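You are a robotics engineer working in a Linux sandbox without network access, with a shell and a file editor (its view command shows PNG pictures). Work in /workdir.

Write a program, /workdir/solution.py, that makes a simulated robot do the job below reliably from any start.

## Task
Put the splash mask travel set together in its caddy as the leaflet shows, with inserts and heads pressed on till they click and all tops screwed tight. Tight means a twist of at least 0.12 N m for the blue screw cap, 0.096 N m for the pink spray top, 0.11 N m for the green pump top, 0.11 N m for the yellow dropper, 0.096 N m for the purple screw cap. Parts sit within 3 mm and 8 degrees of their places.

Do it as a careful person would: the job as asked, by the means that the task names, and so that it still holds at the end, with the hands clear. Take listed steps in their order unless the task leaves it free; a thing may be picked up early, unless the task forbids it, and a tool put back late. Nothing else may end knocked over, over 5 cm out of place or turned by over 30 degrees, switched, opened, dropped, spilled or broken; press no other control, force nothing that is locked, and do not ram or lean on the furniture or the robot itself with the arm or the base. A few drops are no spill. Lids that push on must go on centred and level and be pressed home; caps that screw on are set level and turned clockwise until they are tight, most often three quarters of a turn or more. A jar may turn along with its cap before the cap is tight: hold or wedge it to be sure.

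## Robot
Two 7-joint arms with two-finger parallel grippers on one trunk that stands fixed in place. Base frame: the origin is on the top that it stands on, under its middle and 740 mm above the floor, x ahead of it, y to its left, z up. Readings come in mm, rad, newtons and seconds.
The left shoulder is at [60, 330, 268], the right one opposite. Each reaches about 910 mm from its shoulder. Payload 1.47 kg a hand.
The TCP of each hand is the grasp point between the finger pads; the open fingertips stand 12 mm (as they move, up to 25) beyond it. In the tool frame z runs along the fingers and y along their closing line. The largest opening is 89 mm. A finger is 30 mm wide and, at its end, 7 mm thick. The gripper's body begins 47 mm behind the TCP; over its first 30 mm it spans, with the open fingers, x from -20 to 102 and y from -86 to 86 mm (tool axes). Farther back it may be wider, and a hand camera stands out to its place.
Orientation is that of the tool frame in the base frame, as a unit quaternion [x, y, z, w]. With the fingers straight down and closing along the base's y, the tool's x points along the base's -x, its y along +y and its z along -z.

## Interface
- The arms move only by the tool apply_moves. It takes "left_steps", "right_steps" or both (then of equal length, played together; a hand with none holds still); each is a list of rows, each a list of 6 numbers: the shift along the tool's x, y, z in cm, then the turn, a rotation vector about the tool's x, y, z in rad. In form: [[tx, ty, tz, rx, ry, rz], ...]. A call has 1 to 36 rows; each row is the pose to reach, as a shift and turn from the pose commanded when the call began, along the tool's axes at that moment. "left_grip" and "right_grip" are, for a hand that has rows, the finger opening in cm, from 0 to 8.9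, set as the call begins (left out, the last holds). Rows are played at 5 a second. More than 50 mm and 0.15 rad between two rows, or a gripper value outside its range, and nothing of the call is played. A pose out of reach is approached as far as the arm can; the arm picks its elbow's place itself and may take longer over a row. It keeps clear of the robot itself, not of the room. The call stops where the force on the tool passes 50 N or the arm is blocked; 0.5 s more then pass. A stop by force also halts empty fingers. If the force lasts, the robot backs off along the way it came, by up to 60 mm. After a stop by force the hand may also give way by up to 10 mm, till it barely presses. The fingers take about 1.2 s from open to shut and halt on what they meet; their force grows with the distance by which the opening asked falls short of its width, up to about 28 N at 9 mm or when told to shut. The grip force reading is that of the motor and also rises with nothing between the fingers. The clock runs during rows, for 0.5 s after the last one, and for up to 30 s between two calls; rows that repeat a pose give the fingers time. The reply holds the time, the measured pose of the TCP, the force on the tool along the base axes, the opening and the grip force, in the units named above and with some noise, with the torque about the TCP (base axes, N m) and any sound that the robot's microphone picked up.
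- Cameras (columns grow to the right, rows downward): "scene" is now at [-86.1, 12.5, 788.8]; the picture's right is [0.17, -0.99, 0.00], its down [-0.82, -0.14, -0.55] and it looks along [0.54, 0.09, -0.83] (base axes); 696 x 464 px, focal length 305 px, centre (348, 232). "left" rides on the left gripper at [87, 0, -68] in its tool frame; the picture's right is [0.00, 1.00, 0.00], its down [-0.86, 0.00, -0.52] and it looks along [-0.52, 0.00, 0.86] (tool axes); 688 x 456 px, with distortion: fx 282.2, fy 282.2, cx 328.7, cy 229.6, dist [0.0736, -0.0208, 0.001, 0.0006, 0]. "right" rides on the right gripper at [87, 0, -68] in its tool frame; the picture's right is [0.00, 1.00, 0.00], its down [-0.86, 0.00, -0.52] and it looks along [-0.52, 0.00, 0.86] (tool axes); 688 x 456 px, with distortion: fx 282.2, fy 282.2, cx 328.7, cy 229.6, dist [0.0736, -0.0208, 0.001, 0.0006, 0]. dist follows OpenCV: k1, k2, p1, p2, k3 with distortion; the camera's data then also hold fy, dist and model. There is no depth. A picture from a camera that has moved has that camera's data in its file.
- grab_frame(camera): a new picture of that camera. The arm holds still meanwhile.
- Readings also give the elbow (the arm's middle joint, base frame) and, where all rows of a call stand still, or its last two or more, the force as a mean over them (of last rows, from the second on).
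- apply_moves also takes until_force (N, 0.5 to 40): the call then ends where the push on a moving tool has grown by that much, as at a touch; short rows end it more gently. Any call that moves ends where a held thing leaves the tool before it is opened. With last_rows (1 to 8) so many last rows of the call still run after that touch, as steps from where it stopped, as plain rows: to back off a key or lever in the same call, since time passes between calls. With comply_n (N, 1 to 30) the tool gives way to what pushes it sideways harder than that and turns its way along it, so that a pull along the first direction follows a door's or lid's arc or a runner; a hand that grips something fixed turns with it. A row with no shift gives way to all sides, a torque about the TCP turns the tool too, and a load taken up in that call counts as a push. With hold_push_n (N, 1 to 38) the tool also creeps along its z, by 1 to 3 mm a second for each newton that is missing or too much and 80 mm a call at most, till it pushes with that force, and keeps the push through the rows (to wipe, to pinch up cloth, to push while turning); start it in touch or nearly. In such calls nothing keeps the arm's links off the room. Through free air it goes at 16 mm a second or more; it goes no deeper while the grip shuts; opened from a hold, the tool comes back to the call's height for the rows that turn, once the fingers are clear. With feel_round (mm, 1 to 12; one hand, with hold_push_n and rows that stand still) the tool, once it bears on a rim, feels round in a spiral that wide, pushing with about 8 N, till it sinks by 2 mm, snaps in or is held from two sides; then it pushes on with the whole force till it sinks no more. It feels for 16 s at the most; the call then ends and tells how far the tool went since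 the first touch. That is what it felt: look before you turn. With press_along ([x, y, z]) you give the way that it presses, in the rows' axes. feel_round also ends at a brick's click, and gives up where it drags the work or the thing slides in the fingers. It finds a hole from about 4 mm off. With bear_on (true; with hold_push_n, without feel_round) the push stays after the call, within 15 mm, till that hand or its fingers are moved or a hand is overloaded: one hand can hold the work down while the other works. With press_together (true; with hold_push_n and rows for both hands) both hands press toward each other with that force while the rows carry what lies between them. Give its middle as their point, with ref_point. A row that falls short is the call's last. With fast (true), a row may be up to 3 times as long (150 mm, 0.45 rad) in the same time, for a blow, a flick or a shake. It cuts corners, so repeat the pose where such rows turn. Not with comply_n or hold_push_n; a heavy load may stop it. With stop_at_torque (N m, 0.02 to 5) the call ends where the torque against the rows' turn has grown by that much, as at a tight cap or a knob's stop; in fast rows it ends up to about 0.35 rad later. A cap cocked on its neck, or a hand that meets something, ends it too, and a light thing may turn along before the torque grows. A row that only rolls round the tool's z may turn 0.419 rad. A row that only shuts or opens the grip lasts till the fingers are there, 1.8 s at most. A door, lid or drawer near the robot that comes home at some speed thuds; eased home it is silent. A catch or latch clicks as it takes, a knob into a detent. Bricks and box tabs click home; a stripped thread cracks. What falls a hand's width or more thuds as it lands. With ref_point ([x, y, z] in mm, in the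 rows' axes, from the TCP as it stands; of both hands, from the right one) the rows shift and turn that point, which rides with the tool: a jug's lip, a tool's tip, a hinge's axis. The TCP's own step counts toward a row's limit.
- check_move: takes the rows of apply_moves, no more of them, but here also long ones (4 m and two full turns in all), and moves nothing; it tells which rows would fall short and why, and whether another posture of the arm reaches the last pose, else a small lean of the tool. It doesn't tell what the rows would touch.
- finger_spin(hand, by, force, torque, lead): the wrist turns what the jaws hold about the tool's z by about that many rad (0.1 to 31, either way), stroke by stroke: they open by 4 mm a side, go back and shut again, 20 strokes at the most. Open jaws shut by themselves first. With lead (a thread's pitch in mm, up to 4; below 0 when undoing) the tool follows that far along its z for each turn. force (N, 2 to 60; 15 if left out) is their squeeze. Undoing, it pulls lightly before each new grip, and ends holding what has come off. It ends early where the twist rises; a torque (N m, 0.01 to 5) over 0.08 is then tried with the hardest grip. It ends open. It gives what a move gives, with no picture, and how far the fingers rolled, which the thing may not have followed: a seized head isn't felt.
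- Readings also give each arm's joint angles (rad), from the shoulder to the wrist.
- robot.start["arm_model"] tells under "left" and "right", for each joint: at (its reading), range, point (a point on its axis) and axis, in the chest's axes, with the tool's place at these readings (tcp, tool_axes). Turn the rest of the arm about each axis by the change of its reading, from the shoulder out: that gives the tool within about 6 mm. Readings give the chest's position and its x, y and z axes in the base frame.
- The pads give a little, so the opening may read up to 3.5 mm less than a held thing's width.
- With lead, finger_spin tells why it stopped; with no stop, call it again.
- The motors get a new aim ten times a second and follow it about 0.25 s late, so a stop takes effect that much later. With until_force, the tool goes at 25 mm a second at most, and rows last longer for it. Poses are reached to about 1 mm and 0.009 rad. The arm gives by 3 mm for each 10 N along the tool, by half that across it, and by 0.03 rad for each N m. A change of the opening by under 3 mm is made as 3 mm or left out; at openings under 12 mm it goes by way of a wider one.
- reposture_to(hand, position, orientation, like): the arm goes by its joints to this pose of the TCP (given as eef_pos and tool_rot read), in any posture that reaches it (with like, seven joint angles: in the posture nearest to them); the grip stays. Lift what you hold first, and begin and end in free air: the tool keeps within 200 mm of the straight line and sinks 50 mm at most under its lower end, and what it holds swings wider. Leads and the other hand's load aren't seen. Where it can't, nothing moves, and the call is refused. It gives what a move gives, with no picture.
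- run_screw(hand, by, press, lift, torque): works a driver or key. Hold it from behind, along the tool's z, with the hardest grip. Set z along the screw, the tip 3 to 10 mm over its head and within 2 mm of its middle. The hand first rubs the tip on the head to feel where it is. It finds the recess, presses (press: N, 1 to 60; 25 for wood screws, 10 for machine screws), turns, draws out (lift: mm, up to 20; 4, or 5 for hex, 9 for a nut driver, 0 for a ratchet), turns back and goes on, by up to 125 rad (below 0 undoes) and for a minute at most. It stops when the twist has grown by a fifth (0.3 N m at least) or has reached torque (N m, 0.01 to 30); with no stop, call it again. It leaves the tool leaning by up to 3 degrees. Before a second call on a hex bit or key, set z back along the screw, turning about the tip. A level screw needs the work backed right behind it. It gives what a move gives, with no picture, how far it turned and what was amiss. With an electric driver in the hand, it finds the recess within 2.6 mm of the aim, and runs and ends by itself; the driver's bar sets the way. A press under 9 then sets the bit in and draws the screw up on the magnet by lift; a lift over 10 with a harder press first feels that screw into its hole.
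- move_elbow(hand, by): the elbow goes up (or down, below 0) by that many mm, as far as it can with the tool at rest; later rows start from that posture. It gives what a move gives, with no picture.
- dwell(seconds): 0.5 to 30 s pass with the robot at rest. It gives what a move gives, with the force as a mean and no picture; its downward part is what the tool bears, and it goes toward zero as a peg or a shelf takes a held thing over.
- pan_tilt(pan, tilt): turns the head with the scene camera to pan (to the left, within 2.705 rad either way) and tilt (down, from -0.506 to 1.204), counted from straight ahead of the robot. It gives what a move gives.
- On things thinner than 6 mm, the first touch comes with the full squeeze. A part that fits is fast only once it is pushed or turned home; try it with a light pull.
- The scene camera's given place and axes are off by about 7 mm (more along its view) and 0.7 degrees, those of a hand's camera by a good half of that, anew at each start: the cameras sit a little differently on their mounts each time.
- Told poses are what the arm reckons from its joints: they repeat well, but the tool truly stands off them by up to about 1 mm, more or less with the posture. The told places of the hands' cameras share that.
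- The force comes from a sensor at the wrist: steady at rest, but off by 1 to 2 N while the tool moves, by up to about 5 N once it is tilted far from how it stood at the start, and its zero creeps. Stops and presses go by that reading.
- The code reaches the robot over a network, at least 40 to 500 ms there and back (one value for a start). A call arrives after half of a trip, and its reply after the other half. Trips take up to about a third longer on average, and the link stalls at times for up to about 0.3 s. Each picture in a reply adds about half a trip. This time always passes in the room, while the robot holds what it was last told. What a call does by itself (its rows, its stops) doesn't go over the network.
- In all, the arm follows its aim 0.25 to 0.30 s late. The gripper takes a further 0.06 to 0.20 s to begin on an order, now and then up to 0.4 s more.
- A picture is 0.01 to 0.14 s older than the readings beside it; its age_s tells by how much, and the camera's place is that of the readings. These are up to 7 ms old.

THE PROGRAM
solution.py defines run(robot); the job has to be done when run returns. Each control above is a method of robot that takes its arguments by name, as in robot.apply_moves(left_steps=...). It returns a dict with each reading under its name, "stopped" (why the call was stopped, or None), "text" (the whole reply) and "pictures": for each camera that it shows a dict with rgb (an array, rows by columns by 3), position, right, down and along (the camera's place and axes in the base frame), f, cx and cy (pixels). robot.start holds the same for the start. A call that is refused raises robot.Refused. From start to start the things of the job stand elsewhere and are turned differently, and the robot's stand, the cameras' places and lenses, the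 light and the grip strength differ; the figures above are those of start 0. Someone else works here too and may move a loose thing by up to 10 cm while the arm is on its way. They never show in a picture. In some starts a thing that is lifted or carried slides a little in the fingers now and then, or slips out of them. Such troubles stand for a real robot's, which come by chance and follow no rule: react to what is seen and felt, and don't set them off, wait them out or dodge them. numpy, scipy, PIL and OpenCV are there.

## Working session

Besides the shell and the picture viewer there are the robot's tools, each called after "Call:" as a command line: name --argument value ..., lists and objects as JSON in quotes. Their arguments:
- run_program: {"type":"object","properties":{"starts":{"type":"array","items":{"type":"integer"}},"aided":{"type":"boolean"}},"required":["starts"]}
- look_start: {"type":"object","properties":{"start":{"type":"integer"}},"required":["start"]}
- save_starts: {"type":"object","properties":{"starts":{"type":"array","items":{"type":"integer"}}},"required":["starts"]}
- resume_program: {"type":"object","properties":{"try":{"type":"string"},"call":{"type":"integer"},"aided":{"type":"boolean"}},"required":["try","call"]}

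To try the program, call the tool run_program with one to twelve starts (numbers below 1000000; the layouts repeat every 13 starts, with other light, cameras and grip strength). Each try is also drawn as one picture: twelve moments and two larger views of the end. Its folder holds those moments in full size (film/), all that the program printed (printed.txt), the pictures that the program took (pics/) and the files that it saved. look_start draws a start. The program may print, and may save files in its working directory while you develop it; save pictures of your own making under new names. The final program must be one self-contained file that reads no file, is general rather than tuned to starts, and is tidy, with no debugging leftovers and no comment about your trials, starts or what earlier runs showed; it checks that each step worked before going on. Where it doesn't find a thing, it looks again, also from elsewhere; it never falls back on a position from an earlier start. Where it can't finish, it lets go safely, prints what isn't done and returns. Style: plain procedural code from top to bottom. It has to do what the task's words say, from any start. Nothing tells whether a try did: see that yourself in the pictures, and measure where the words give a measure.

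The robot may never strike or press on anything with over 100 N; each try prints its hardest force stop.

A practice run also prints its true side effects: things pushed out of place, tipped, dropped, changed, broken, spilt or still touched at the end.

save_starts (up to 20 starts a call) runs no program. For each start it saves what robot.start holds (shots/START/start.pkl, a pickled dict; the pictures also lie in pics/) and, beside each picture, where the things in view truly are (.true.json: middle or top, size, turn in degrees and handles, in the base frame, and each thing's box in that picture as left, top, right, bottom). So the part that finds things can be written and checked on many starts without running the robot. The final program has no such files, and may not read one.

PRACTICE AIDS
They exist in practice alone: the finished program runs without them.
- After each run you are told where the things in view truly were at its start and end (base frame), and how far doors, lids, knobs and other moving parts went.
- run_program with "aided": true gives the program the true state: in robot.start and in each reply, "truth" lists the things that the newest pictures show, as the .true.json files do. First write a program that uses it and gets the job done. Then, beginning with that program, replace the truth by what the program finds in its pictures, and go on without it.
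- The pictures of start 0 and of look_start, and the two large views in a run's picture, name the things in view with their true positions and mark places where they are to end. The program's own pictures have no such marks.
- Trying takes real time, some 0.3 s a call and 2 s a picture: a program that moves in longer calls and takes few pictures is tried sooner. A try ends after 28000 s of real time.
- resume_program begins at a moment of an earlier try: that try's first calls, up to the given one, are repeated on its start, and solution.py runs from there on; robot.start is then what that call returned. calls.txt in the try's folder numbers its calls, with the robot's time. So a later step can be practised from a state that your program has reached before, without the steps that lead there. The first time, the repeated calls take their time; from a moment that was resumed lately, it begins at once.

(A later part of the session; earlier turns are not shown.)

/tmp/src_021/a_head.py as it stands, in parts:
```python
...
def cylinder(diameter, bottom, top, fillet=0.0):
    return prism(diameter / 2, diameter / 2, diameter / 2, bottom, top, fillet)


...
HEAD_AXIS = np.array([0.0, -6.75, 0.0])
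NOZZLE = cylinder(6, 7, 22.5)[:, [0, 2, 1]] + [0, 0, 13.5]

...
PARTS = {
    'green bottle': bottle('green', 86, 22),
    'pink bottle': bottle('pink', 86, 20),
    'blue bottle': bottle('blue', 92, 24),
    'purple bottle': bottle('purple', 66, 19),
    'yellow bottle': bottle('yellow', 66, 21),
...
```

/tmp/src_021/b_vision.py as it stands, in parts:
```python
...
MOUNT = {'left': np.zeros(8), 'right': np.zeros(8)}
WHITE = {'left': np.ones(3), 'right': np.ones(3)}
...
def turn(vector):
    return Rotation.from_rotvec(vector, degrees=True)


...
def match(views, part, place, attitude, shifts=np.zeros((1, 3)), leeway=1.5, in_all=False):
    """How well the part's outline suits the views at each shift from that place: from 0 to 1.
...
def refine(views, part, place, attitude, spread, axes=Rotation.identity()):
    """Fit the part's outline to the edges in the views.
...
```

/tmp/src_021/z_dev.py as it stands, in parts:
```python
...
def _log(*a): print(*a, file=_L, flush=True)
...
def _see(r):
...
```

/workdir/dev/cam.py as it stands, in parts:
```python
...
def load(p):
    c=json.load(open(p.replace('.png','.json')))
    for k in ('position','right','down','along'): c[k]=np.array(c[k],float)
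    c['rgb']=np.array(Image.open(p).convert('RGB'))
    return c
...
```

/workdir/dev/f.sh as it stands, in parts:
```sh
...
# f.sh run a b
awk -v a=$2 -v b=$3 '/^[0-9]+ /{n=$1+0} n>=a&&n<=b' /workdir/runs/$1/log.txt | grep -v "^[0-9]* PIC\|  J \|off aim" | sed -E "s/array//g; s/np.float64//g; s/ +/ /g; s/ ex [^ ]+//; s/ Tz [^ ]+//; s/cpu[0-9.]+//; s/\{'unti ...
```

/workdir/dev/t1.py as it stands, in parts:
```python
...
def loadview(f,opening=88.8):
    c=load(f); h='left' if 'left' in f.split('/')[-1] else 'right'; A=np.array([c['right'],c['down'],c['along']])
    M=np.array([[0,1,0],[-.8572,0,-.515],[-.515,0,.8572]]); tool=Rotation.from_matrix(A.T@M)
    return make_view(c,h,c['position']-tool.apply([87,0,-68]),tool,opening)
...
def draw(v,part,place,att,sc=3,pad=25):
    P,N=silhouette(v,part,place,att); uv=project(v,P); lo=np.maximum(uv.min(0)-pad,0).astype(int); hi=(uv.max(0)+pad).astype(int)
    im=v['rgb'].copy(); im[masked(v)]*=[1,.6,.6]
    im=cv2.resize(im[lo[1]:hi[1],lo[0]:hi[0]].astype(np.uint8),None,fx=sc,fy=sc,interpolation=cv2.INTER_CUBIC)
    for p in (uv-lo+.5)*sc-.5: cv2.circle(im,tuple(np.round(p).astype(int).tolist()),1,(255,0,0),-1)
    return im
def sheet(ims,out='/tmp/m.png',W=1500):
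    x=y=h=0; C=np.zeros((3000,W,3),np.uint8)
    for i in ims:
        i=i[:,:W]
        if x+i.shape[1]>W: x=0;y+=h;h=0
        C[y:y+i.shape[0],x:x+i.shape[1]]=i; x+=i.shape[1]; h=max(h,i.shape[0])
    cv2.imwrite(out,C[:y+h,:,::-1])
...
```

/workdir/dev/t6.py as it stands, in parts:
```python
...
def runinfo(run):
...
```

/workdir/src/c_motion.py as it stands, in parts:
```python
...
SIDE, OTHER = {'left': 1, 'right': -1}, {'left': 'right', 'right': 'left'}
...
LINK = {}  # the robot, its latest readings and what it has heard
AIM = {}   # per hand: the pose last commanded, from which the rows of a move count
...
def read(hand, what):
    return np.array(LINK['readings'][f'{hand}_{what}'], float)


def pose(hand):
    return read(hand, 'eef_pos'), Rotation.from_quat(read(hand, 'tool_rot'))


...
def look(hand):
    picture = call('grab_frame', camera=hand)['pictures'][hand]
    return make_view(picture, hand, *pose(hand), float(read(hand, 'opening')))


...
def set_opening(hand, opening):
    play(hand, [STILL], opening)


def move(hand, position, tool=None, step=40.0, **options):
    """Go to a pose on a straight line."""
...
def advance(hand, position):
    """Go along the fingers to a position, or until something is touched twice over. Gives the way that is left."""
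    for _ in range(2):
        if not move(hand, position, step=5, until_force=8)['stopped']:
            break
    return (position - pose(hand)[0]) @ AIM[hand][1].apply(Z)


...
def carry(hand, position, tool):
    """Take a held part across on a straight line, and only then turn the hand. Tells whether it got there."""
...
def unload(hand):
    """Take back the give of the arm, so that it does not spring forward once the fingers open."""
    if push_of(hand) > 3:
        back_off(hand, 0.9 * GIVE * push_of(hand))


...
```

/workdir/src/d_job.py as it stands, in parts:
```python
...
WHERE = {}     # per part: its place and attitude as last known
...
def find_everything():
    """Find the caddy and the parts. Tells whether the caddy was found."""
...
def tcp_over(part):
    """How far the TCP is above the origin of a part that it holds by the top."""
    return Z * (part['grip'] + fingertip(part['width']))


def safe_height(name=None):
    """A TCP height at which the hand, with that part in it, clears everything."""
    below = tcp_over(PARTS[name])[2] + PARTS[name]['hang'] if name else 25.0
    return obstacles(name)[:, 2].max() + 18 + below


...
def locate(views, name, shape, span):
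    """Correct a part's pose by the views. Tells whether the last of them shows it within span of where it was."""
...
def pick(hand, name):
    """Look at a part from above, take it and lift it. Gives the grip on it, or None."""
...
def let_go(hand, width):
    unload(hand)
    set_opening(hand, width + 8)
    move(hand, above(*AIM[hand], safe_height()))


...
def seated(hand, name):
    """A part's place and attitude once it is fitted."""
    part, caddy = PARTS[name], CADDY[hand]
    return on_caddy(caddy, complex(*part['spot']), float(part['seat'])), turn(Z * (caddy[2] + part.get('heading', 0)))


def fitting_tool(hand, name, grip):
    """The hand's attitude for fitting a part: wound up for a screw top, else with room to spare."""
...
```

View /tmp/sp.png

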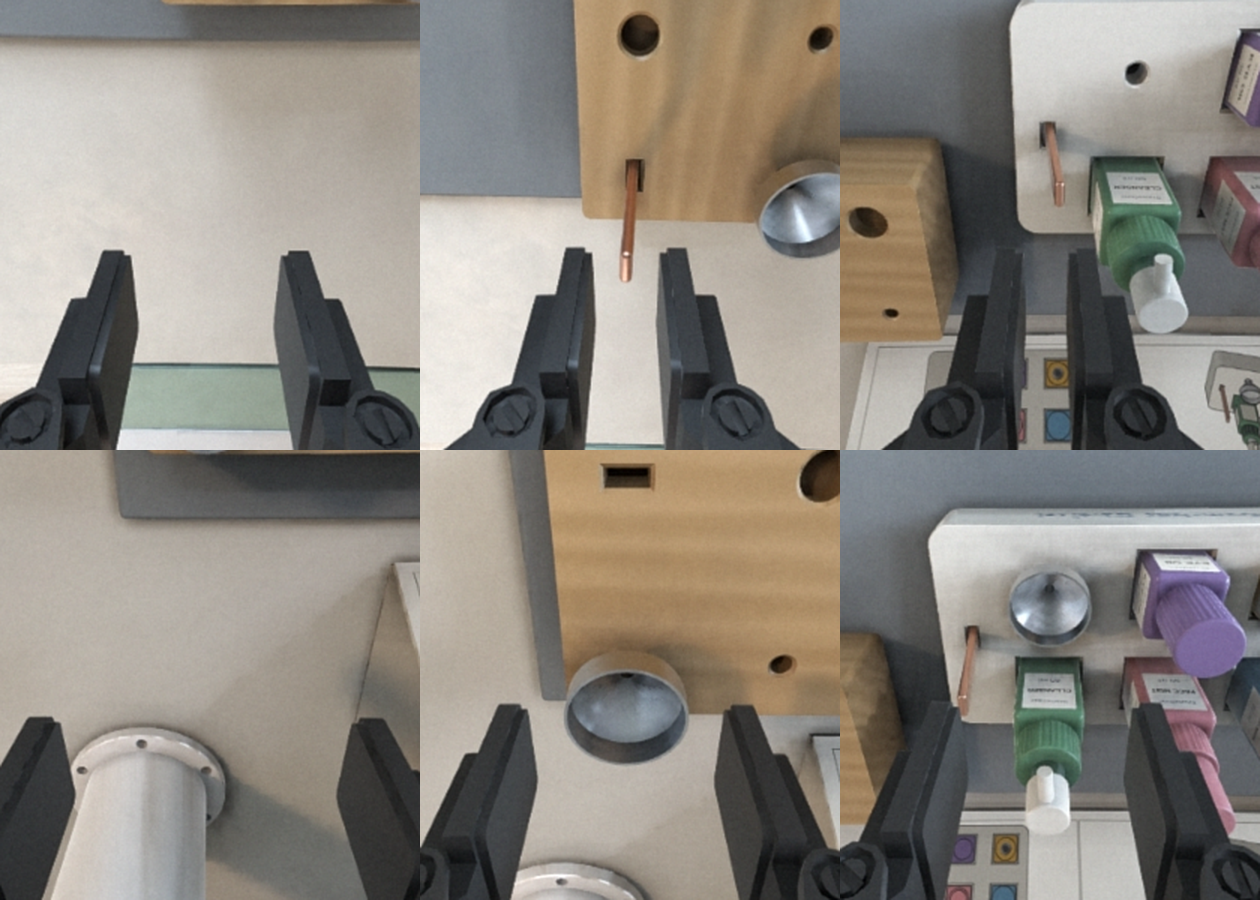

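```bash
cd /workdir; for s in 58 67 61; do echo "## $s"; sed -n '/===== white pump head/,/===== pink hood/p' runs/022_start$s/log.txt | grep -v "^      J" | grep -E "locate|appl|repo|off aim" | tail -14 | sed -E 's/ j1 [0-9.]+ ex -?[0-9]+//; s/np.float64//; s/array//g' | cut -c1-160; done; grep -h "fit_caddy" runs/022_start{58,67,61}/log.txt | cut -c1-130
```

```text
## 58
358 575.4 appl l [516.4, 388.6, 53.3] yaw-274.2 F [-0.7, 0.1, 0.0] Tz 0.0 op 44.8 {'left_grip': (4.55)} 
359 576.7 appl l [516.5, 389.5, 40.3] yaw-274.1 F [-1.0, 0.0, 0.3] Tz 0.0 op 44.8 {'until_force': 8} 
360 578.1 appl l [516.7, 389.0, 40.8] yaw-274.2 F [-1.0, -0.4, 0.6] Tz 0.0 op 31.2 {'left_grip': 0.0} 
361 579.7 appl l [516.2, 389.2, 179.2] yaw-274.2 F [-0.7, 0.0, -0.2] Tz 0.0 op 31.2  
362 582.0 appl l [419.1, 89.5, 179.0] yaw-274.1 F [-0.6, -0.2, 0.1] Tz 0.0 op 31.2  
363 582.8 appl l [419.6, 89.9, 178.9] yaw-270.2 F [-0.6, -0.1, -0.2] Tz 0.0 op 31.2  
364 583.7 appl l [419.6, 89.9, 164.2] yaw-270.2 F [-0.7, -0.1, 0.0] Tz 0.01 op 31.2  
365 585.1 appl l [420.2, 89.0, 148.6] yaw-270.2 F [-1.8, -0.2, 5.6] Tz 0.01 op 31.2 {'until_force': 8} 
      off aim [ 0.91 -0.81  2.92]
366 586.9 appl l [419.6, 89.1, 147.1] yaw-270.2 F [-2.1, -0.6, 15.4] Tz 0.02 op 31.2 {'hold_push_n': 15} ['heard: snap']
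      off aim [ 2.55 -2.21  8.47]
367 588.1 appl l [419.8, 90.2, 147.7] yaw-270.1 F [-0.4, -0.8, 0.7] Tz 0.03 op 31.2  
368 589.4 appl l [419.6, 89.5, 147.1] yaw-270.2 F [-0.9, 0.0, 0.2] Tz 0.0 op 39.9 {'left_grip': 3.95} 
369 590.2 appl l [418.6, 90.1, 174.7] yaw-270.2 F [-1.2, 0.1, -0.3] Tz 0.0 op 39.9  
## 67
372 595.7 appl l [516.0, 389.7, 41.1] yaw-272.5 F [-0.6, 0.0, -0.2] Tz 0.0 op 44.8 {'until_force': 8} 
373 597.1 appl l [515.9, 388.8, 41.2] yaw-272.5 F [-0.7, 0.6, 0.8] Tz 0.0 op 31.1 {'left_grip': 0.0} 
374 598.6 appl l [514.7, 389.0, 178.6] yaw-272.4 F [-0.1, 0.1, 0.2] Tz 0.0 op 31.1  
      off aim [-1.18 -0.06 -0.08]
375 601.6 appl l [420.1, 88.8, 178.8] yaw-272.4 F [-0.6, 0.2, -0.1] Tz 0.0 op 31.1  
376 603.3 appl l [420.0, 88.7, 178.7] yaw-270.2 F [-0.4, 0.0, -0.2] Tz 0.0 op 31.1  
377 604.2 appl l [419.9, 88.7, 163.6] yaw-270.2 F [-0.5, -0.2, -0.3] Tz 0.0 op 31.1  
378 605.6 appl l [420.9, 87.7, 149.2] yaw-270.2 F [-1.8, 0.7, 6.1] Tz 0.0 op 31.1 {'until_force': 8} 
      off aim [ 0.93 -0.44  3.52]
379 607.5 appl l [420.2, 87.7, 147.8] yaw-270.2 F [-3.1, 1.1, 16.1] Tz 0.03 op 31.1 {'hold_push_n': 15} ['heard: snap']
      off aim [ 2.47 -1.95  8.87]
380 608.7 appl l [419.7, 87.9, 148.0] yaw-270.2 F [-0.9, 0.0, 0.7] Tz 0.01 op 31.1  
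381 610.0 appl l [419.7, 87.9, 148.0] yaw-270.2 F [-0.4, 0.1, -0.4] Tz 0.01 op 39.9 {'left_grip': 3.95} 
382 610.8 appl l [419.5, 88.5, 175.5] yaw-270.2 F [-0.5, 0.2, -0.1] Tz -0.01 op 39.9  
## 61
371 562.7 appl l [515.4, 289.5, 40.5] yaw-270.3 F [-0.3, 0.0, -0.5] Tz -0.01 op 31.2 {'left_grip': 0.0} 
372 564.0 appl l [515.2, 288.9, 178.4] yaw-270.3 F [-0.3, 0.0, -1.1] Tz -0.01 op 31.2  
373 566.2 appl l [421.0, -10.6, 178.4] yaw-270.3 F [0.1, 0.5, -0.5] Tz 0.0 op 31.2  
      off aim [ 1.03  0.71 -0.28]
374 567.0 appl l [419.8, -11.8, 179.3] yaw-270.0 F [-0.3, 0.1, -0.6] Tz -0.01 op 31.2  
375 567.8 appl l [419.9, -11.1, 164.3] yaw-270.0 F [-0.2, 0.2, -1.0] Tz 0.0 op 31.2  
376 569.2 appl l [420.3, -11.8, 147.7] yaw-270.1 F [-0.8, 0.5, 3.0] Tz -0.01 op 31.2 {'until_force': 8} 
      off aim [ 0.33 -0.49  2.02]
377 571.0 appl l [420.3, -11.8, 146.5] yaw-270.0 F [-2.3, 1.2, 16.0] Tz 0.01 op 30.8 {'hold_push_n': 15} ['heard: snap']
      off aim [ 2.29 -2.35  8.81]
378 572.1 appl l [420.2, -11.9, 146.7] yaw-270.0 F [-0.7, -0.2, 2.2] Tz 0.0 op 30.8  
379 573.3 appl l [420.1, -10.7, 145.5] yaw-270.0 F [-0.4, 0.0, -0.9] Tz 0.0 op 40.2 {'left_grip': 3.95} 
      off aim [ 0.13  0.61 -1.  ]
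380 574.3 appl l [420.2, -11.1, 174.2] yaw-270.0 F [-0.2, -0.1, -1.0] Tz -0.01 op 40.2  
  > fit_caddy ((array([443.59,  40.83,   0.05]), np.float64(0.9092592592592592)), array([-0.1 , -1.21,  0.95,  0.73,  0.78,  0.3 ,
  > fit_caddy ((array([442.35,  39.44,  -0.03]), np.float64(0.975268817204301)), array([-4.23, -1.67, -1.33,  0.08,  0.61, -0.31, 
  > fit_caddy ((array([444.24,  39.15,   0.02]), np.float64(0.9673202614379085)), array([ 4.07, -2.53, -2.22, -0.13,  0.14, -0.18,
  > fit_caddy ((array([442.4 ,  39.84,  -0.05]), np.float64(0.9568261376896149)), array([-1.62,  0.97,  1.46, -0.42,  0.22, -0.25,
  > fit_caddy ((array([444.26, -60.29,   0.04]), np.float64(0.9582392776523702)), array([ 1.75, -0.79,  4.96,  0.06,  0.14, -0.34,
  > fit_caddy ((array([442.93, -60.01,   0.03]), np.float64(0.9727748691099476)), array([ 0.21,  5.68,  8.06,  0.1 ,  0.08,  0.03,
```

```bash
cd /workdir; cat dev/t25.py | head -40; cat runs/022_start58/pics/$(ls runs/022_start58/pics | sed -n 5p) | head -c 700; echo; for d in runs/02{0,2}_start*; do echo -n "$(basename $d) "; sed -n '/===== white pump head/,/===== pink hood/p' $d/log.txt | grep -E "> locate" | sed -E 's/.*array\(\[[^]]*\]\), array\(\[ *[^,]*, *[^,]*, *([^]]*)\].*/\1/' | tr '\n' ' '; echo; done
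```

```text
# builds surv.pkl: per run the picture list and the calibration
from t6 import *
from multiprocessing import Pool
import os
def f(run):
    try:
        pics,cal=runinfo(run); return run,dict(pics=pics,cal=cal,mount={h:MOUNT[h].copy() for h in MOUNT})
    except Exception as e: return run,None
if __name__=='__main__':
    S=pickle.load(open('surv.pkl','rb')) if os.path.exists('surv.pkl') else {}
    runs=[r for r in sorted(os.listdir('/workdir/runs')) if int(r[:3]) in (13,14) or int(r[:3])>=18 if r not in S]
    with Pool(6) as p: S.update({k:v for k,v in p.map(f,runs) if v})
    pickle.dump(S,open('surv.pkl','wb')); print(len(S))
{"position": [-80.7, 15.8, 795.9], "right": [0.1948, -0.9808, 0.0], "down": [-0.7662, -0.1522, -0.6243], "along": [0.6124, 0.1216, -0.7812], "f": 323.7, "cx": 348.0, "cy": 232.0, "age_s": 0.107}
020_start42 -89.58 -93.4 
020_start43 -90.29 -93.19 
020_start44 -89.97 -91.61 
020_start45 -90.15 -92.45 
020_start46 -90.72 -92.7 
020_start47 -91.28 -93.01 
020_start48 -90.36 -94.46 
020_start49 -90.7 -93.73 
020_start50 -90.05 -91.24 
020_start51 -89.89 -89.89 -86.98 -86.52 
022_start58 -90.03 -94.08 
022_start59 -90.34 -91.16 
022_start60 -89.98 -90.97 
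022_start61 -89.84 -90.43 
022_start62 -89.77 -91.3 
022_start63 -90.66 -92.73 
022_start64 -89.81 -92.22 
022_start65 -90.05 -91.12 
022_start66 -89.4 -93.41 
022_start67 -89.78 -92.39 
022_start68 -89.86 -93.17 
022_start69 -89.35 -93.04 
```

```bash
cd /workdir/dev; sed -n 1,60p t6.py | head -60; cat f.sh
```

```text
from t1 import *
import re
def runinfo(run):
    L=open(f'/workdir/runs/{run}/log.txt').read().split('\n'); F=sorted(glob.glob(f'/workdir/runs/{run}/pics/*.png'),key=lambda f:int(f.split('/')[-1].split('_')[0]))[3:]
    pics=[];cur=None;op={'l':88.8,'r':88.8};cal={};k=0
    for l in L:
        if l.startswith('====='): cur=l[6:]
        m=re.match(r'\d+ [\d.]+ \w+ (\w) .* op ([\d.]+)',l)
        if m: op[m[1]]=float(m[2])
        m=re.match(r"(\d+) PIC .*'(left|right)'",l)
        if m: pics.append(dict(n=int(m[1]),h=m[2],op=op[m[2][0]],name=cur,f=F[k])); k+=1
    for h in MOUNT:
        MOUNT[h]=np.zeros(8); V=[loadview(p['f']) for p in pics if p['name'] is None and p['h']==h]
        c0=[443,-60 if int(run.split('start')[1])%13 in (1,7,9) else 40,0]
        V=[v for v in V if steep(v,np.r_[c0[:2],40])]
        cal[h],_=fit_caddy(V,np.array(c0,float)); measure_white(V,cal[h])
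    return pics,cal
if __name__=='__main__':
  for run in sys.argv[1:]:
    pics,cal=runinfo(run); print(run,cal); ims=[]
    for p in pics:
        if p['name'] and abs(p['op']-PARTS[p['name']]['width'])<2:
            v=loadview(p['f'],p['op']); part=PARTS[p['name']]; h=p['h']
            c,q=fit_caddy([v],cal[h],False)
            tcp_over=part['grip']+fingertip(part['width']); place=v['tcp']+v['tool'].apply([0,0,tcp_over])
            att=v['tool']*turn([0,180,0])*turn([0,0,180])
            a,t=refine([v],part,place,att,[3,3,0,0,0,5 if part['turns'] else 0],v['tool'])
            a2,t2=refine([v],part,place,att,[3,3,5,0,0,0],v['tool'])
            ims.append(draw(v,part,a,t,sc=2,pad=8))
            B=part['colour']+' bottle'; s=''
            if B in PARTS and part['how']!='stand':
                b0=on_caddy(cal[h],complex(*part['spot']),16.); b,ba=refine([v],PARTS[B],b0,turn([0,0,0]),[2,2,0,0,0,3]); s=(b-b0)[:2]
            print('%-18s'%p['name'],'caddy',c-cal[h],'%.2f'%q,'inhand',v['tool'].inv().apply(a-place)[:2],'free z',v['tool'].inv().apply(a2-place),'bottle',s)
    sheet(ims)
#!/bin/bash
# f.sh run a b
awk -v a=$2 -v b=$3 '/^[0-9]+ /{n=$1+0} n>=a&&n<=b' /workdir/runs/$1/log.txt | grep -v "^[0-9]* PIC\|  J \|off aim" | sed -E "s/array//g; s/np.float64//g; s/ +/ /g; s/ ex [^ ]+//; s/ Tz [^ ]+//; s/cpu[0-9.]+//; s/\{'until_force': 8\}/uf/; s/(\.[0-9][0-9])[0-9]+/\1/g; s/\[\"the commanded pose now lies on the row's line, as far along as the tool got\"\]/STOP/" | cut -c1-${4:-170}; echo
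```

```bash
cd /workdir/dev; cat t1.py | head -50; cat > t30.py <<'E'
# head: collects the two views per run
from t6 import *
from multiprocessing import Pool
import os
def f(run):
    pics,cal=runinfo(run)
    P=[p for p in pics if p['name']=='white pump head']
    return run,dict(pics=P,cal=cal,mount={h:MOUNT[h].copy() for h in MOUNT},white={h:WHITE[h].copy() for h in WHITE})
if __name__=='__main__':
    runs=[r for r in sorted(os.listdir('/workdir/runs')) if r[:3] in ('020','022') and 'start51' not in r]
    with Pool(6) as p: S=dict(p.map(f,runs))
    pickle.dump(S,open('head.pkl','wb')); print({k:len(v['pics']) for k,v in S.items()})
E
python3 t30.py
```

```text
import sys,glob,pickle,time
exec(open('/workdir/src/a_head.py').read()); exec(open('/workdir/src/b_vision.py').read())
from cam import load
DEV={}
np.set_printoptions(precision=2,suppress=True,linewidth=170)
def loadview(f,opening=88.8):
    c=load(f); h='left' if 'left' in f.split('/')[-1] else 'right'; A=np.array([c['right'],c['down'],c['along']])
    M=np.array([[0,1,0],[-.8572,0,-.515],[-.515,0,.8572]]); tool=Rotation.from_matrix(A.T@M)
    return make_view(c,h,c['position']-tool.apply([87,0,-68]),tool,opening)
def files(run,h): return sorted(glob.glob(f'/workdir/runs/{run}/pics/*_{h}.png'))
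def draw(v,part,place,att,sc=3,pad=25):
    P,N=silhouette(v,part,place,att); uv=project(v,P); lo=np.maximum(uv.min(0)-pad,0).astype(int); hi=(uv.max(0)+pad).astype(int)
    im=v['rgb'].copy(); im[masked(v)]*=[1,.6,.6]
    im=cv2.resize(im[lo[1]:hi[1],lo[0]:hi[0]].astype(np.uint8),None,fx=sc,fy=sc,interpolation=cv2.INTER_CUBIC)
    for p in (uv-lo+.5)*sc-.5: cv2.circle(im,tuple(np.round(p).astype(int).tolist()),1,(255,0,0),-1)
    return im
def sheet(ims,out='/tmp/m.png',W=1500):
    x=y=h=0; C=np.zeros((3000,W,3),np.uint8)
    for i in ims:
        i=i[:,:W]
        if x+i.shape[1]>W: x=0;y+=h;h=0
        C[y:y+i.shape[0],x:x+i.shape[1]]=i; x+=i.shape[1]; h=max(h,i.shape[0])
    cv2.imwrite(out,C[:y+h,:,::-1])
TRUE={'green bottle':(503,-220),'pink bottle':(383,-280),'blue bottle':(503,-150),'purple bottle':(383,-210),'yellow bottle':(383,-140),'purple ball insert':(405,326),'yellow wiper':(405,274),'blue reducer':(405,222),
'green pump top':(341,274),'pink spray top':(341,222),'purple screw cap':(508,270),'yellow dropper':(341,326),'blue screw cap':(508,210),'white pump head':(508,390),'pink hood':(508,330),'spatula':(407,382),'funnel':(341,382)}
if __name__=='__main__':
    cal={}
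    for s in (1,2,3,4,5,7):
        dy=-100 if s in (1,7) else 0
        for h in MOUNT: MOUNT[h]=np.zeros(8); WHITE[h]=np.ones(3)
        V={h:[loadview(f) for f in files(f'010_start{s}',h)[1:6]] for h in MOUNT}
        t=time.time(); c,sc=find_caddy([V['left'][0],V['right'][0]]); print(s,c,sc,time.time()-t)
        for h in MOUNT:
            t=time.time(); cc,q=fit_caddy(V[h],c,True); measure_white(V[h],cc); print('  ',cc-[443,40+dy,0],q,MOUNT[h],WHITE[h],time.time()-t)
            cal[s,h]=(cc,MOUNT[h],WHITE[h])
    pickle.dump(cal,open('/workdir/dev/cal.pkl','wb'))
{'020_start42': 2, '020_start43': 2, '020_start44': 2, '020_start45': 2, '020_start46': 2, '020_start47': 2, '020_start48': 2, '020_start49': 2, '020_start50': 2, '022_start58': 2, '022_start59': 2, '022_start60': 2, '022_start61': 2, '022_start62': 2, '022_start63': 2, '022_start64': 2, '022_start65': 2, '022_start66': 2, '022_start67': 2, '022_start68': 2, '022_start69': 2}
```

```bash
cd /workdir/dev; cat > t31.py <<'E'
from t1 import *
S=pickle.load(open('head.pkl','rb')); part=PARTS['white pump head']; ims=[]
def views(run):
    s=S[run]; MOUNT.update(s['mount']); WHITE.update(s['white']); return [loadview(p['f'],p['op']) for p in s['pics']]
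if __name__=='__main__':
  for run in S:
    V=views(run); dy=-100 if int(run.split('start')[1])%13 in (1,7,9) else 0
    pl=np.array([508+6.75,390+dy,8.])+np.r_[S[run]['cal']['left'][:2]-[443,40+dy],0]; at=turn(-90*Z)
    p1,a1=refine(V[:1],part,pl,at,[5,5,0,0,0,10]); p2,a2=refine(V,part,p1,a1,[5,5,0,0,0,10]); p3,a3=refine(V,part,p1,a1,[5,5,0,0,0,0])
    print(run,(p1-pl)[:2],'%.1f'%a1.as_rotvec(degrees=True)[2],(p2-pl)[:2],'%.1f'%a2.as_rotvec(degrees=True)[2],(p3-pl)[:2])
    if run in('022_start58','022_start61','020_start48','022_start66'): ims+=[draw(V[0],part,p1,a1,6,8),draw(V[1],part,p3,a3,4,10)]
  sheet(ims,W=1500)
E
python3 t31.py
```

```text
020_start42 [-0.36  0.08] -89.6 [-0.34 -0.49] -93.4 [-0.32 -0.11]
020_start43 [ 0.53 -0.45] -90.3 [ 0.7  -0.43] -93.1 [ 0.69 -0.43]
020_start44 [0.22 0.18] -90.0 [0.05 0.04] -91.6 [0.06 0.1 ]
020_start45 [ 0.13 -0.57] -90.0 [-0.02 -0.7 ] -92.2 [ 0.05 -0.65]
020_start46 [ 0.62 -0.26] -90.7 [ 0.46 -0.41] -92.7 [ 0.48 -0.3 ]
020_start47 [0.81 0.  ] -91.2 [ 0.65 -0.06] -92.8 [ 0.69 -0.06]
020_start48 [ 0.4  -0.29] -90.2 [ 0.3  -0.82] -94.3 [ 0.33 -0.46]
020_start49 [ 0.16 -0.17] -90.7 [ 0.3  -0.68] -93.7 [ 0.31 -0.4 ]
020_start50 [ 0.15 -0.21] -90.1 [-0.05 -0.35] -90.8 [-0.03 -0.34]
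022_start58 [0.5 0.1] -90.0 [ 1.24 -1.94] -94.2 [ 1.27 -1.58]
022_start59 [0.12 0.14] -90.3 [-0.1   0.07] -91.2 [-0.1   0.08]
022_start60 [-0.24 -0.17] -90.0 [-0.16 -0.22] -91.0 [-0.17 -0.19]
022_start61 [-0.34 -0.34] -89.8 [-0.4  -0.48] -90.4 [-0.4  -0.44]
022_start62 [-0.93  0.76] -89.9 [-1.12  0.49] -91.2 [-1.09  0.54]
022_start63 [ 0.29 -0.08] -90.7 [ 0.38 -0.4 ] -92.7 [ 0.39 -0.37]
022_start64 [ 0.14 -0.63] -89.8 [-0.23 -0.9 ] -92.2 [-0.24 -0.82]
022_start65 [-0.02  0.24] -90.1 [-0.4   0.31] -91.1 [-0.34  0.27]
022_start66 [0.54 0.53] -89.4 [ 0.39 -0.09] -93.4 [0.42 0.12]
022_start67 [-0.2   0.25] -89.8 [-0.11 -0.09] -92.4 [-0.15  0.13]
022_start68 [-0.32 -0.34] -89.9 [-0.3  -0.76] -93.2 [-0.29 -0.6 ]
022_start69 [ 0.49 -0.07] -89.3 [ 0.28 -0.57] -93.0 [ 0.3 -0.3]
```

View /tmp/m.png

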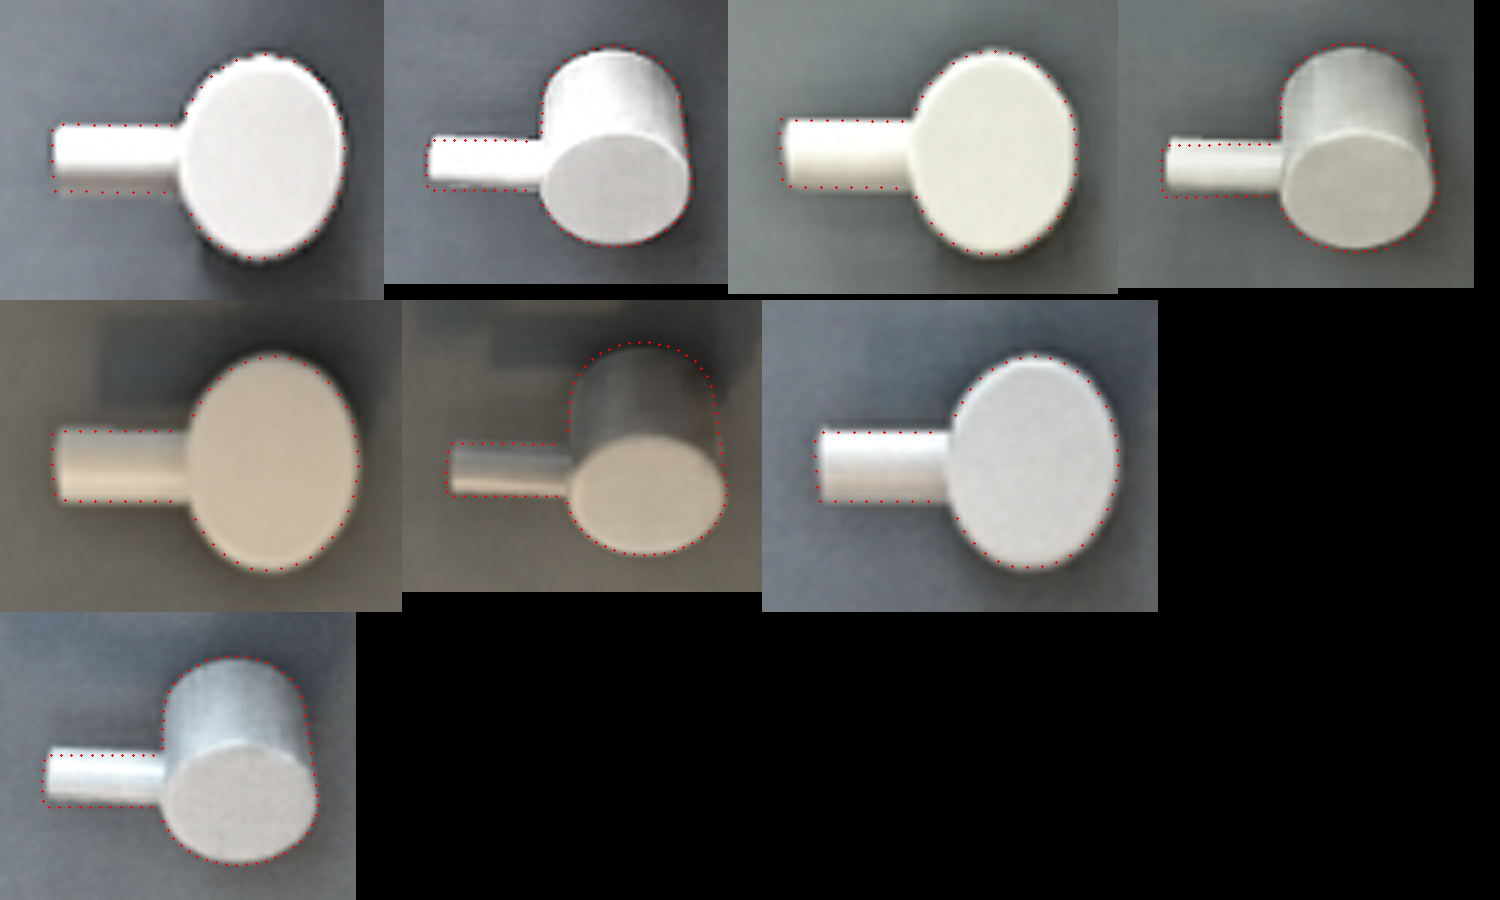

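```bash
cd /workdir/dev; cat > t32.py <<'E'
from t31 import *
VV={}
for z in (13.5,13,12.5,12,11.5):
  for tip in (22.5,):
    part['body'][1]=cylinder(6,7,tip)[:,[0,2,1]]+[0,0,z]+HEAD_AXIS; Y1=[];Y2=[];P=[]
    for run in S:
        V=views(run); dy=-100 if int(run.split('start')[1])%13 in (1,7,9) else 0
        pl=np.array([508+6.75,390+dy,8.])+np.r_[S[run]['cal']['left'][:2]-[443,40+dy],0]; at=turn(-90*Z)
        p1,a1=refine(V[:1],part,pl,at,[5,5,0,0,0,10]); p2,a2=refine(V,part,p1,a1,[5,5,0,0,0,10])
        Y1.append(a1.as_rotvec(degrees=True)[2]+90); Y2.append(a2.as_rotvec(degrees=True)[2]+90); P.append(p2-pl)
    print(z,tip,'top %.2f+-%.2f'%(np.mean(Y1),np.std(Y1)),'both %.2f+-%.2f max %.1f'%(np.mean(Y2),np.std(Y2),np.abs(Y2).max()),np.mean(P,0),np.std(P,0))
E
python3 t32.py
```

```text
13.5 22.5 top -0.09+-0.45 both -2.42+-1.12 max 4.3 [ 0.07 -0.4   0.  ] [0.49 0.5  0.  ]
13 22.5 top -0.10+-0.46 both -1.11+-0.90 max 3.2 [ 0.08 -0.25  0.  ] [0.49 0.48 0.  ]
12.5 22.5 top -0.11+-0.47 both -0.26+-0.72 max 2.2 [ 0.09 -0.11  0.  ] [0.49 0.45 0.  ]
12 22.5 top -0.12+-0.48 both 0.60+-0.66 max 1.8 [0.09 0.02 0.  ] [0.49 0.43 0.  ]
11.5 22.5 top -0.12+-0.49 both 1.86+-0.77 max 3.4 [0.1  0.13 0.  ] [0.5  0.45 0.  ]
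```

```bash
cd /workdir; sed -i 's/+ \[0, 0, 13.5\]/+ [0, 0, 12.3]/' src/a_head.py; grep -n NOZZLE src/a_head.py
cat > dev/x_spat.py <<'E'
# development only: ways of releasing the spatula
def run(robot):
    LINK.update(robot=robot, readings=robot.start, clicked=False); AIM.update({hand: pose(hand) for hand in SIDE})
    _see(robot.start); find_everything(); name = 'spatula'; _S['cur'] = name; hand = 'left'; part = PARTS[name]
    grip = pick(hand, name); goal, att = seated(hand, name); rng = np.random.default_rng(1)
    tool = fitting_tool(hand, name, grip); carry(hand, np.r_[goal[:2], safe_height(name)], tool)
    for k in range(32):
        v = 'ABCD'[k % 4]; off = np.r_[0, [-.7, .7, 0, 0, -.35, .35, .7, -.7][k//4], 0]
        target = goal + tcp_over(part) + off
        if k == 0: move(hand, target + 40*Z)
        else: move(hand, AIM[hand][0] + 6*Z); move(hand, target + 6*Z)
        if v == 'C': move(hand, target + 1.2*Z, step=3)
        else: advance(hand, target - 3*Z); unload(hand)
        if v in 'BD':
            lean = turn(-X*(1.5 if v == 'B' else 3)); here = AIM[hand][0]; piv = np.r_[here[:2], 38]
            move(hand, piv + lean.apply(here - piv) + Y*(1.0 if v == 'B' else 0), lean*tool, step=1)
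        F = read(hand, 'force'); set_opening(hand, 12); move(hand, target + 70*Z, tool)
        WHERE[name] = goal, att; ok = locate([look(hand)], name, part, 6); t = _S['T']['cream spatula']
        _log('EV SP', v, off[1], 'F', F, 'seen', (WHERE[name][0]-goal)[:2], 'true', np.subtract(t['centre'], [443, 131 if goal[1] > 80 else 31, 60]), t['tilt'])
        set_opening(hand, 24); advance(hand, goal + tcp_over(part)); set_opening(hand, 0)
    let_go(hand, 8)
E
./build.sh src/z_dev.py dev/x_spat.py
```

```text
78:NOZZLE = cylinder(6, 7, 22.5)[:, [0, 2, 1]] + [0, 0, 12.3]
106:                            body=[cylinder(18, 0, 18, 0.4) + HEAD_AXIS, NOZZLE + HEAD_AXIS], other=[], sunk=[],
1347 solution.py
```

Call:
run_program --starts '[66,68,58]' --aided true

```text
start 66: the program ran to its end; ended at 584 s after 382 calls; force stops 0; side effects: none; picture: runs/023_start66/film.png
truly, at the start (base frame, mm): blue travel bottle middle [503.0, -250.0, 54.0], turned 90.0 degrees; pink travel bottle middle [383.0, -380.0, 51.0], turned 90.0 degrees; green travel bottle middle [503.0, -320.0, 51.0], turned 90.0 degrees; yellow travel bottle middle [383.0, -240.0, 41.0], turned 90.0 degrees; purple travel bottle middle [383.0, -310.0, 41.0], turned 90.0 degrees; small funnel middle [341.0, 282.0, 69.0], turned 90.0 degrees; cream spatula middle [407.0, 282.0, 84.0], turned 90.0 degrees; blue flow reducer middle [405.0, 122.0, 64.0], turned 90.0 degrees; yellow dropper wiper middle [405.0, 174.0, 64.0], turned 90.0 degrees; purple ball insert middle [405.0, 226.0, 67.0], turned 90.0 degrees; blue screw cap middle [508.0, 110.0, 22.0], turned 90.0 degrees; pink spray top middle [341.0, 122.0, 60.0], turned 90.0 degrees; green pump top middle [341.0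, 174.0, 58.0], turned 90.0 degrees; yellow dropper middle [341.0, 226.0, 73.0], turned 90.0 degrees; purple screw cap middle [508.0, 170.0, 25.0], turned 90.0 degrees; pink spray hood middle [508.0, 230.0, 21.0], turned 90.0 degrees
truly, at the end (base frame, mm): blue travel bottle middle [503.0, -250.0, 54.0], turned 90.0 degrees; pink travel bottle middle [383.0, -380.0, 51.0], turned 90.0 degrees; green travel bottle middle [503.0, -320.0, 51.0], turned 90.0 degrees; yellow travel bottle middle [383.0, -240.0, 41.0], turned 90.0 degrees; purple travel bottle middle [383.0, -310.0, 41.0], turned 90.0 degrees; small funnel middle [341.0, 282.0, 69.0], turned 90.0 degrees; cream spatula middle [444.0, 30.0, 60.0], turned 0.0 degrees; blue flow reducer middle [405.0, 122.0, 64.0], turned 90.0 degrees; yellow dropper wiper middle [405.0, 174.0, 64.0], turned 90.0 degrees; purple ball insert middle [405.0, 226.0, 67.0], turned 90.0 degrees; blue screw cap middle [508.0, 110.0, 22.0], turned 90.0 degrees; pink spray top middle [341.0, 122.0, 60.0], turned 90.0 degrees; green pump top middle [341.0, 174.0, 58.0], turned 90.0 degrees; yellow dropper middle [341.0, 226.0, 73.0], turned 90.0 degrees; purple screw cap middle [508.0, 170.0, 25.0], turned 90.0 degrees; pink spray hood middle [508.0, 230.0, 21.0], turned 90.0 degrees

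start 68: the program ran to its end; ended at 519 s after 394 calls; force stops 0; side effects: none; picture: runs/023_start68/film.png
truly, at the start (base frame, mm): blue travel bottle middle [503.0, -150.0, 54.0], turned 90.0 degrees; pink travel bottle middle [383.0, -280.0, 51.0], turned 90.0 degrees; green travel bottle middle [503.0, -220.0, 51.0], turned 90.0 degrees; yellow travel bottle middle [383.0, -140.0, 41.0], turned 90.0 degrees; purple travel bottle middle [383.0, -210.0, 41.0], turned 90.0 degrees; small funnel middle [341.0, 382.0, 69.0], turned 90.0 degrees; cream spatula middle [407.0, 382.0, 84.0], turned 90.0 degrees; blue flow reducer middle [405.0, 222.0, 64.0], turned 90.0 degrees; yellow dropper wiper middle [405.0, 274.0, 64.0], turned 90.0 degrees; purple ball insert middle [405.0, 326.0, 67.0], turned 90.0 degrees; blue screw cap middle [508.0, 210.0, 22.0], turned 90.0 degrees; pink spray top middle [341.0, 222.0, 60.0], turned 90.0 degrees; green pump top middle [341.0, 274.0, 58.0], turned 90.0 degrees; yellow dropper middle [341.0, 326.0, 73.0], turned 90.0 degrees; purple screw cap middle [508.0, 270.0, 25.0], turned 90.0 degrees; pink spray hood middle [508.0, 330.0, 21.0], turned 90.0 degrees
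truly, at the end (base frame, mm): blue travel bottle middle [503.0, -150.0, 54.0], turned 90.0 degrees; pink travel bottle middle [383.0, -280.0, 51.0], turned 90.0 degrees; green travel bottle middle [503.0, -220.0, 51.0], turned 90.0 degrees; yellow travel bottle middle [383.0, -140.0, 41.0], turned 90.0 degrees; purple travel bottle middle [383.0, -210.0, 41.0], turned 90.0 degrees; small funnel middle [341.0, 382.0, 69.0], turned 90.0 degrees; cream spatula middle [443.0, 130.0, 60.0], turned 0.0 degrees; blue flow reducer middle [405.0, 222.0, 64.0], turned 90.0 degrees; yellow dropper wiper middle [405.0, 274.0, 64.0], turned 90.0 degrees; purple ball insert middle [405.0, 326.0, 67.0], turned 90.0 degrees; blue screw cap middle [508.0, 210.0, 22.0], turned 90.0 degrees; pink spray top middle [341.0, 222.0, 60.0], turned 90.0 degrees; green pump top middle [341.0, 274.0, 58.0], turned 90.0 degrees; yellow dropper middle [341.0, 326.0, 73.0], turned 90.0 degrees; purple screw cap middle [508.0, 270.0, 25.0], turned 90.0 degrees; pink spray hood middle [508.0, 330.0, 21.0], turned 90.0 degrees

start 58: the program ran to its end; ended at 508 s after 387 calls; force stops 0; side effects: none; picture: runs/023_start58/film.png
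truly, at the start (base frame, mm): blue travel bottle middle [503.0, -150.0, 54.0], turned 90.0 degrees; pink travel bottle middle [383.0, -280.0, 51.0], turned 90.0 degrees; green travel bottle middle [503.0, -220.0, 51.0], turned 90.0 degrees; yellow travel bottle middle [383.0, -140.0, 41.0], turned 90.0 degrees; purple travel bottle middle [383.0, -210.0, 41.0], turned 90.0 degrees; small funnel middle [341.0, 382.0, 69.0], turned 90.0 degrees; cream spatula middle [407.0, 382.0, 84.0], turned 90.0 degrees; blue flow reducer middle [405.0, 222.0, 64.0], turned 90.0 degrees; yellow dropper wiper middle [405.0, 274.0, 64.0], turned 90.0 degrees; purple ball insert middle [405.0, 326.0, 67.0], turned 90.0 degrees; blue screw cap middle [508.0, 210.0, 22.0], turned 90.0 degrees; pink spray top middle [341.0, 222.0, 60.0], turned 90.0 degrees; green pump top middle [341.0, 274.0, 58.0], turned 90.0 degrees; yellow dropper middle [341.0, 326.0, 73.0], turned 90.0 degrees; purple screw cap middle [508.0, 270.0, 25.0], turned 90.0 degrees; pink spray hood middle [508.0, 330.0, 21.0], turned 90.0 degrees
truly, at the end (base frame, mm): blue travel bottle middle [503.0, -150.0, 54.0], turned 90.0 degrees; pink travel bottle middle [383.0, -280.0, 51.0], turned 90.0 degrees; green travel bottle middle [503.0, -220.0, 51.0], turned 90.0 degrees; yellow travel bottle middle [383.0, -140.0, 41.0], turned 90.0 degrees; purple travel bottle middle [383.0, -210.0, 41.0], turned 90.0 degrees; small funnel middle [341.0, 382.0, 69.0], turned 90.0 degrees; cream spatula middle [443.0, 130.0, 60.0], turned 0.0 degrees; blue flow reducer middle [405.0, 222.0, 64.0], turned 90.0 degrees; yellow dropper wiper middle [405.0, 274.0, 64.0], turned 90.0 degrees; purple ball insert middle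 [405.0, 326.0, 67.0], turned 90.0 degrees; blue screw cap middle [508.0, 210.0, 22.0], turned 90.0 degrees; pink spray top middle [341.0, 222.0, 60.0], turned 90.0 degrees; green pump top middle [341.0, 274.0, 58.0], turned 90.0 degrees; yellow dropper middle [341.0, 326.0, 73.0], turned 90.0 degrees; purple screw cap middle [508.0, 270.0, 25.0], turned 90.0 degrees; pink spray hood middle [508.0, 330.0, 21.0], turned 90.0 degrees
```

```bash
cd /workdir; python3 - <<'E'
import re,glob
for v in 'ABCD':
    print(v)
    for d in sorted(glob.glob('runs/023_start*')):
        o=[]
        for l in open(d+'/log.txt'):
            m=re.match(r'EV SP (\w) (\S+) F \[(.*?)\] seen \[(.*?)\] true \[(.*?)\] (\d+)',l)
            if m and m[1]==v:
                s=list(map(float,m[4].split())); t=list(map(float,m[5].split()))
                o.append('%+.1f:%+.1f(%d,%d,t%s)'%(float(m[2]),s[1],t[0],t[1],m[6]))
        print('  ',' '.join(o))
E
```

```text
A
   -0.7:-0.2(1,0,t0) +0.7:-4.6(1,-3,t5) +0.0:+2.2(0,1,t1) +0.0:-0.1(-1,0,t0) -0.3:-0.6(0,-1,t1) +0.3:+3.6(1,2,t3) +0.7:+0.7(1,0,t0) -0.7:-0.3(1,-1,t0)
   -0.7:-0.1(1,-1,t0) +0.7:+0.2(1,0,t1) +0.0:+0.6(1,0,t0) +0.0:-0.5(0,-1,t0) -0.3:+0.1(1,-1,t0) +0.3:+4.8(0,2,t4) +0.7:+3.0(0,1,t2) -0.7:+0.1(1,-1,t0)
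   -0.7:-0.1(0,0,t0) +0.7:-0.2(1,-1,t0) +0.0:-0.4(1,-1,t0) +0.0:-0.7(1,-1,t0) -0.3:-0.3(0,0,t0) +0.3:-0.5(0,-1,t0) +0.7:-0.8(0,-1,t0) -0.7:-2.2(-1,-2,t1)
B
   -0.7:+2.6(0,1,t2) +0.7:+3.6(1,2,t3) +0.0:+2.6(0,1,t2) +0.0:+2.7(-1,1,t2) -0.3:+0.2(0,0,t1) +0.3:+3.1(1,1,t2) +0.7:+3.3(1,2,t2) -0.7:+4.3(0,2,t4)
   -0.7:-4.0(1,-2,t4) +0.7:+2.4(1,1,t1) +0.0:+4.4(1,2,t4) +0.0:-3.7(0,-2,t4) -0.3:+1.5(0,1,t1) +0.3:+4.5(0,2,t3) +0.7:+2.8(0,1,t1) -0.7:-2.7(1,-2,t2)
   -0.7:-6.2(0,-3,t5) +0.7:+4.2(1,2,t4) +0.0:-0.2(1,0,t0) +0.0:-0.4(1,-1,t0) -0.3:+4.7(0,2,t4) +0.3:-6.3(0,-3,t5) +0.7:-6.3(-1,-3,t5) -0.7:+5.6(0,2,t5)
C
   -0.7:-0.6(0,-1,t0) +0.7:+0.9(1,1,t0) +0.0:+3.4(0,2,t2) +0.0:+2.0(0,1,t1) -0.3:-0.4(1,0,t0) +0.3:-3.1(0,-2,t3) +0.7:+1.0(1,1,t0) -0.7:+0.1(0,0,t0)
   -0.7:-0.3(0,-1,t0) +0.7:-2.5(1,-2,t2) +0.0:-0.3(1,-1,t0) +0.0:-2.1(1,-2,t2) -0.3:-0.1(0,-1,t0) +0.3:-1.6(0,-2,t2) +0.7:+3.4(0,1,t3) -0.7:-1.6(1,-1,t1)
   -0.7:-3.1(1,-2,t3) +0.7:-0.4(1,-1,t0) +0.0:-0.5(1,-1,t0) +0.0:-0.2(1,0,t0) -0.3:-2.3(0,-2,t2) +0.3:-4.5(0,-3,t4) +0.7:-0.6(-1,-1,t0) -0.7:-3.7(0,-2,t3)
D
   -0.7:-4.6(0,-2,t4) +0.7:+4.0(0,2,t3) +0.0:+3.9(-1,2,t3) +0.0:-4.0(0,-2,t4) -0.3:-4.2(1,-2,t4) +0.3:+6.0(0,3,t5) +0.7:+3.9(1,2,t3) -0.7:-1.7(0,-1,t1)
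   -0.7:-0.0(1,-1,t0) +0.7:+3.6(1,2,t3) +0.0:-4.7(1,-3,t5) +0.0:-1.9(1,-2,t2) -0.3:-2.3(0,-2,t2) +0.3:-3.4(0,-2,t3) +0.7:-4.5(1,-3,t5) -0.7:+0.1(1,-1,t0)
   -0.7:+6.5(1,3,t5) +0.7:-3.9(1,-2,t4) +0.0:-3.8(1,-2,t4) +0.0:-3.1(1,-2,t2) -0.3:-3.1(0,-2,t3) +0.3:+0.1(0,0,t0) +0.7:-3.5(0,-2,t2) -0.7:-2.5(0,-2,t2)
```

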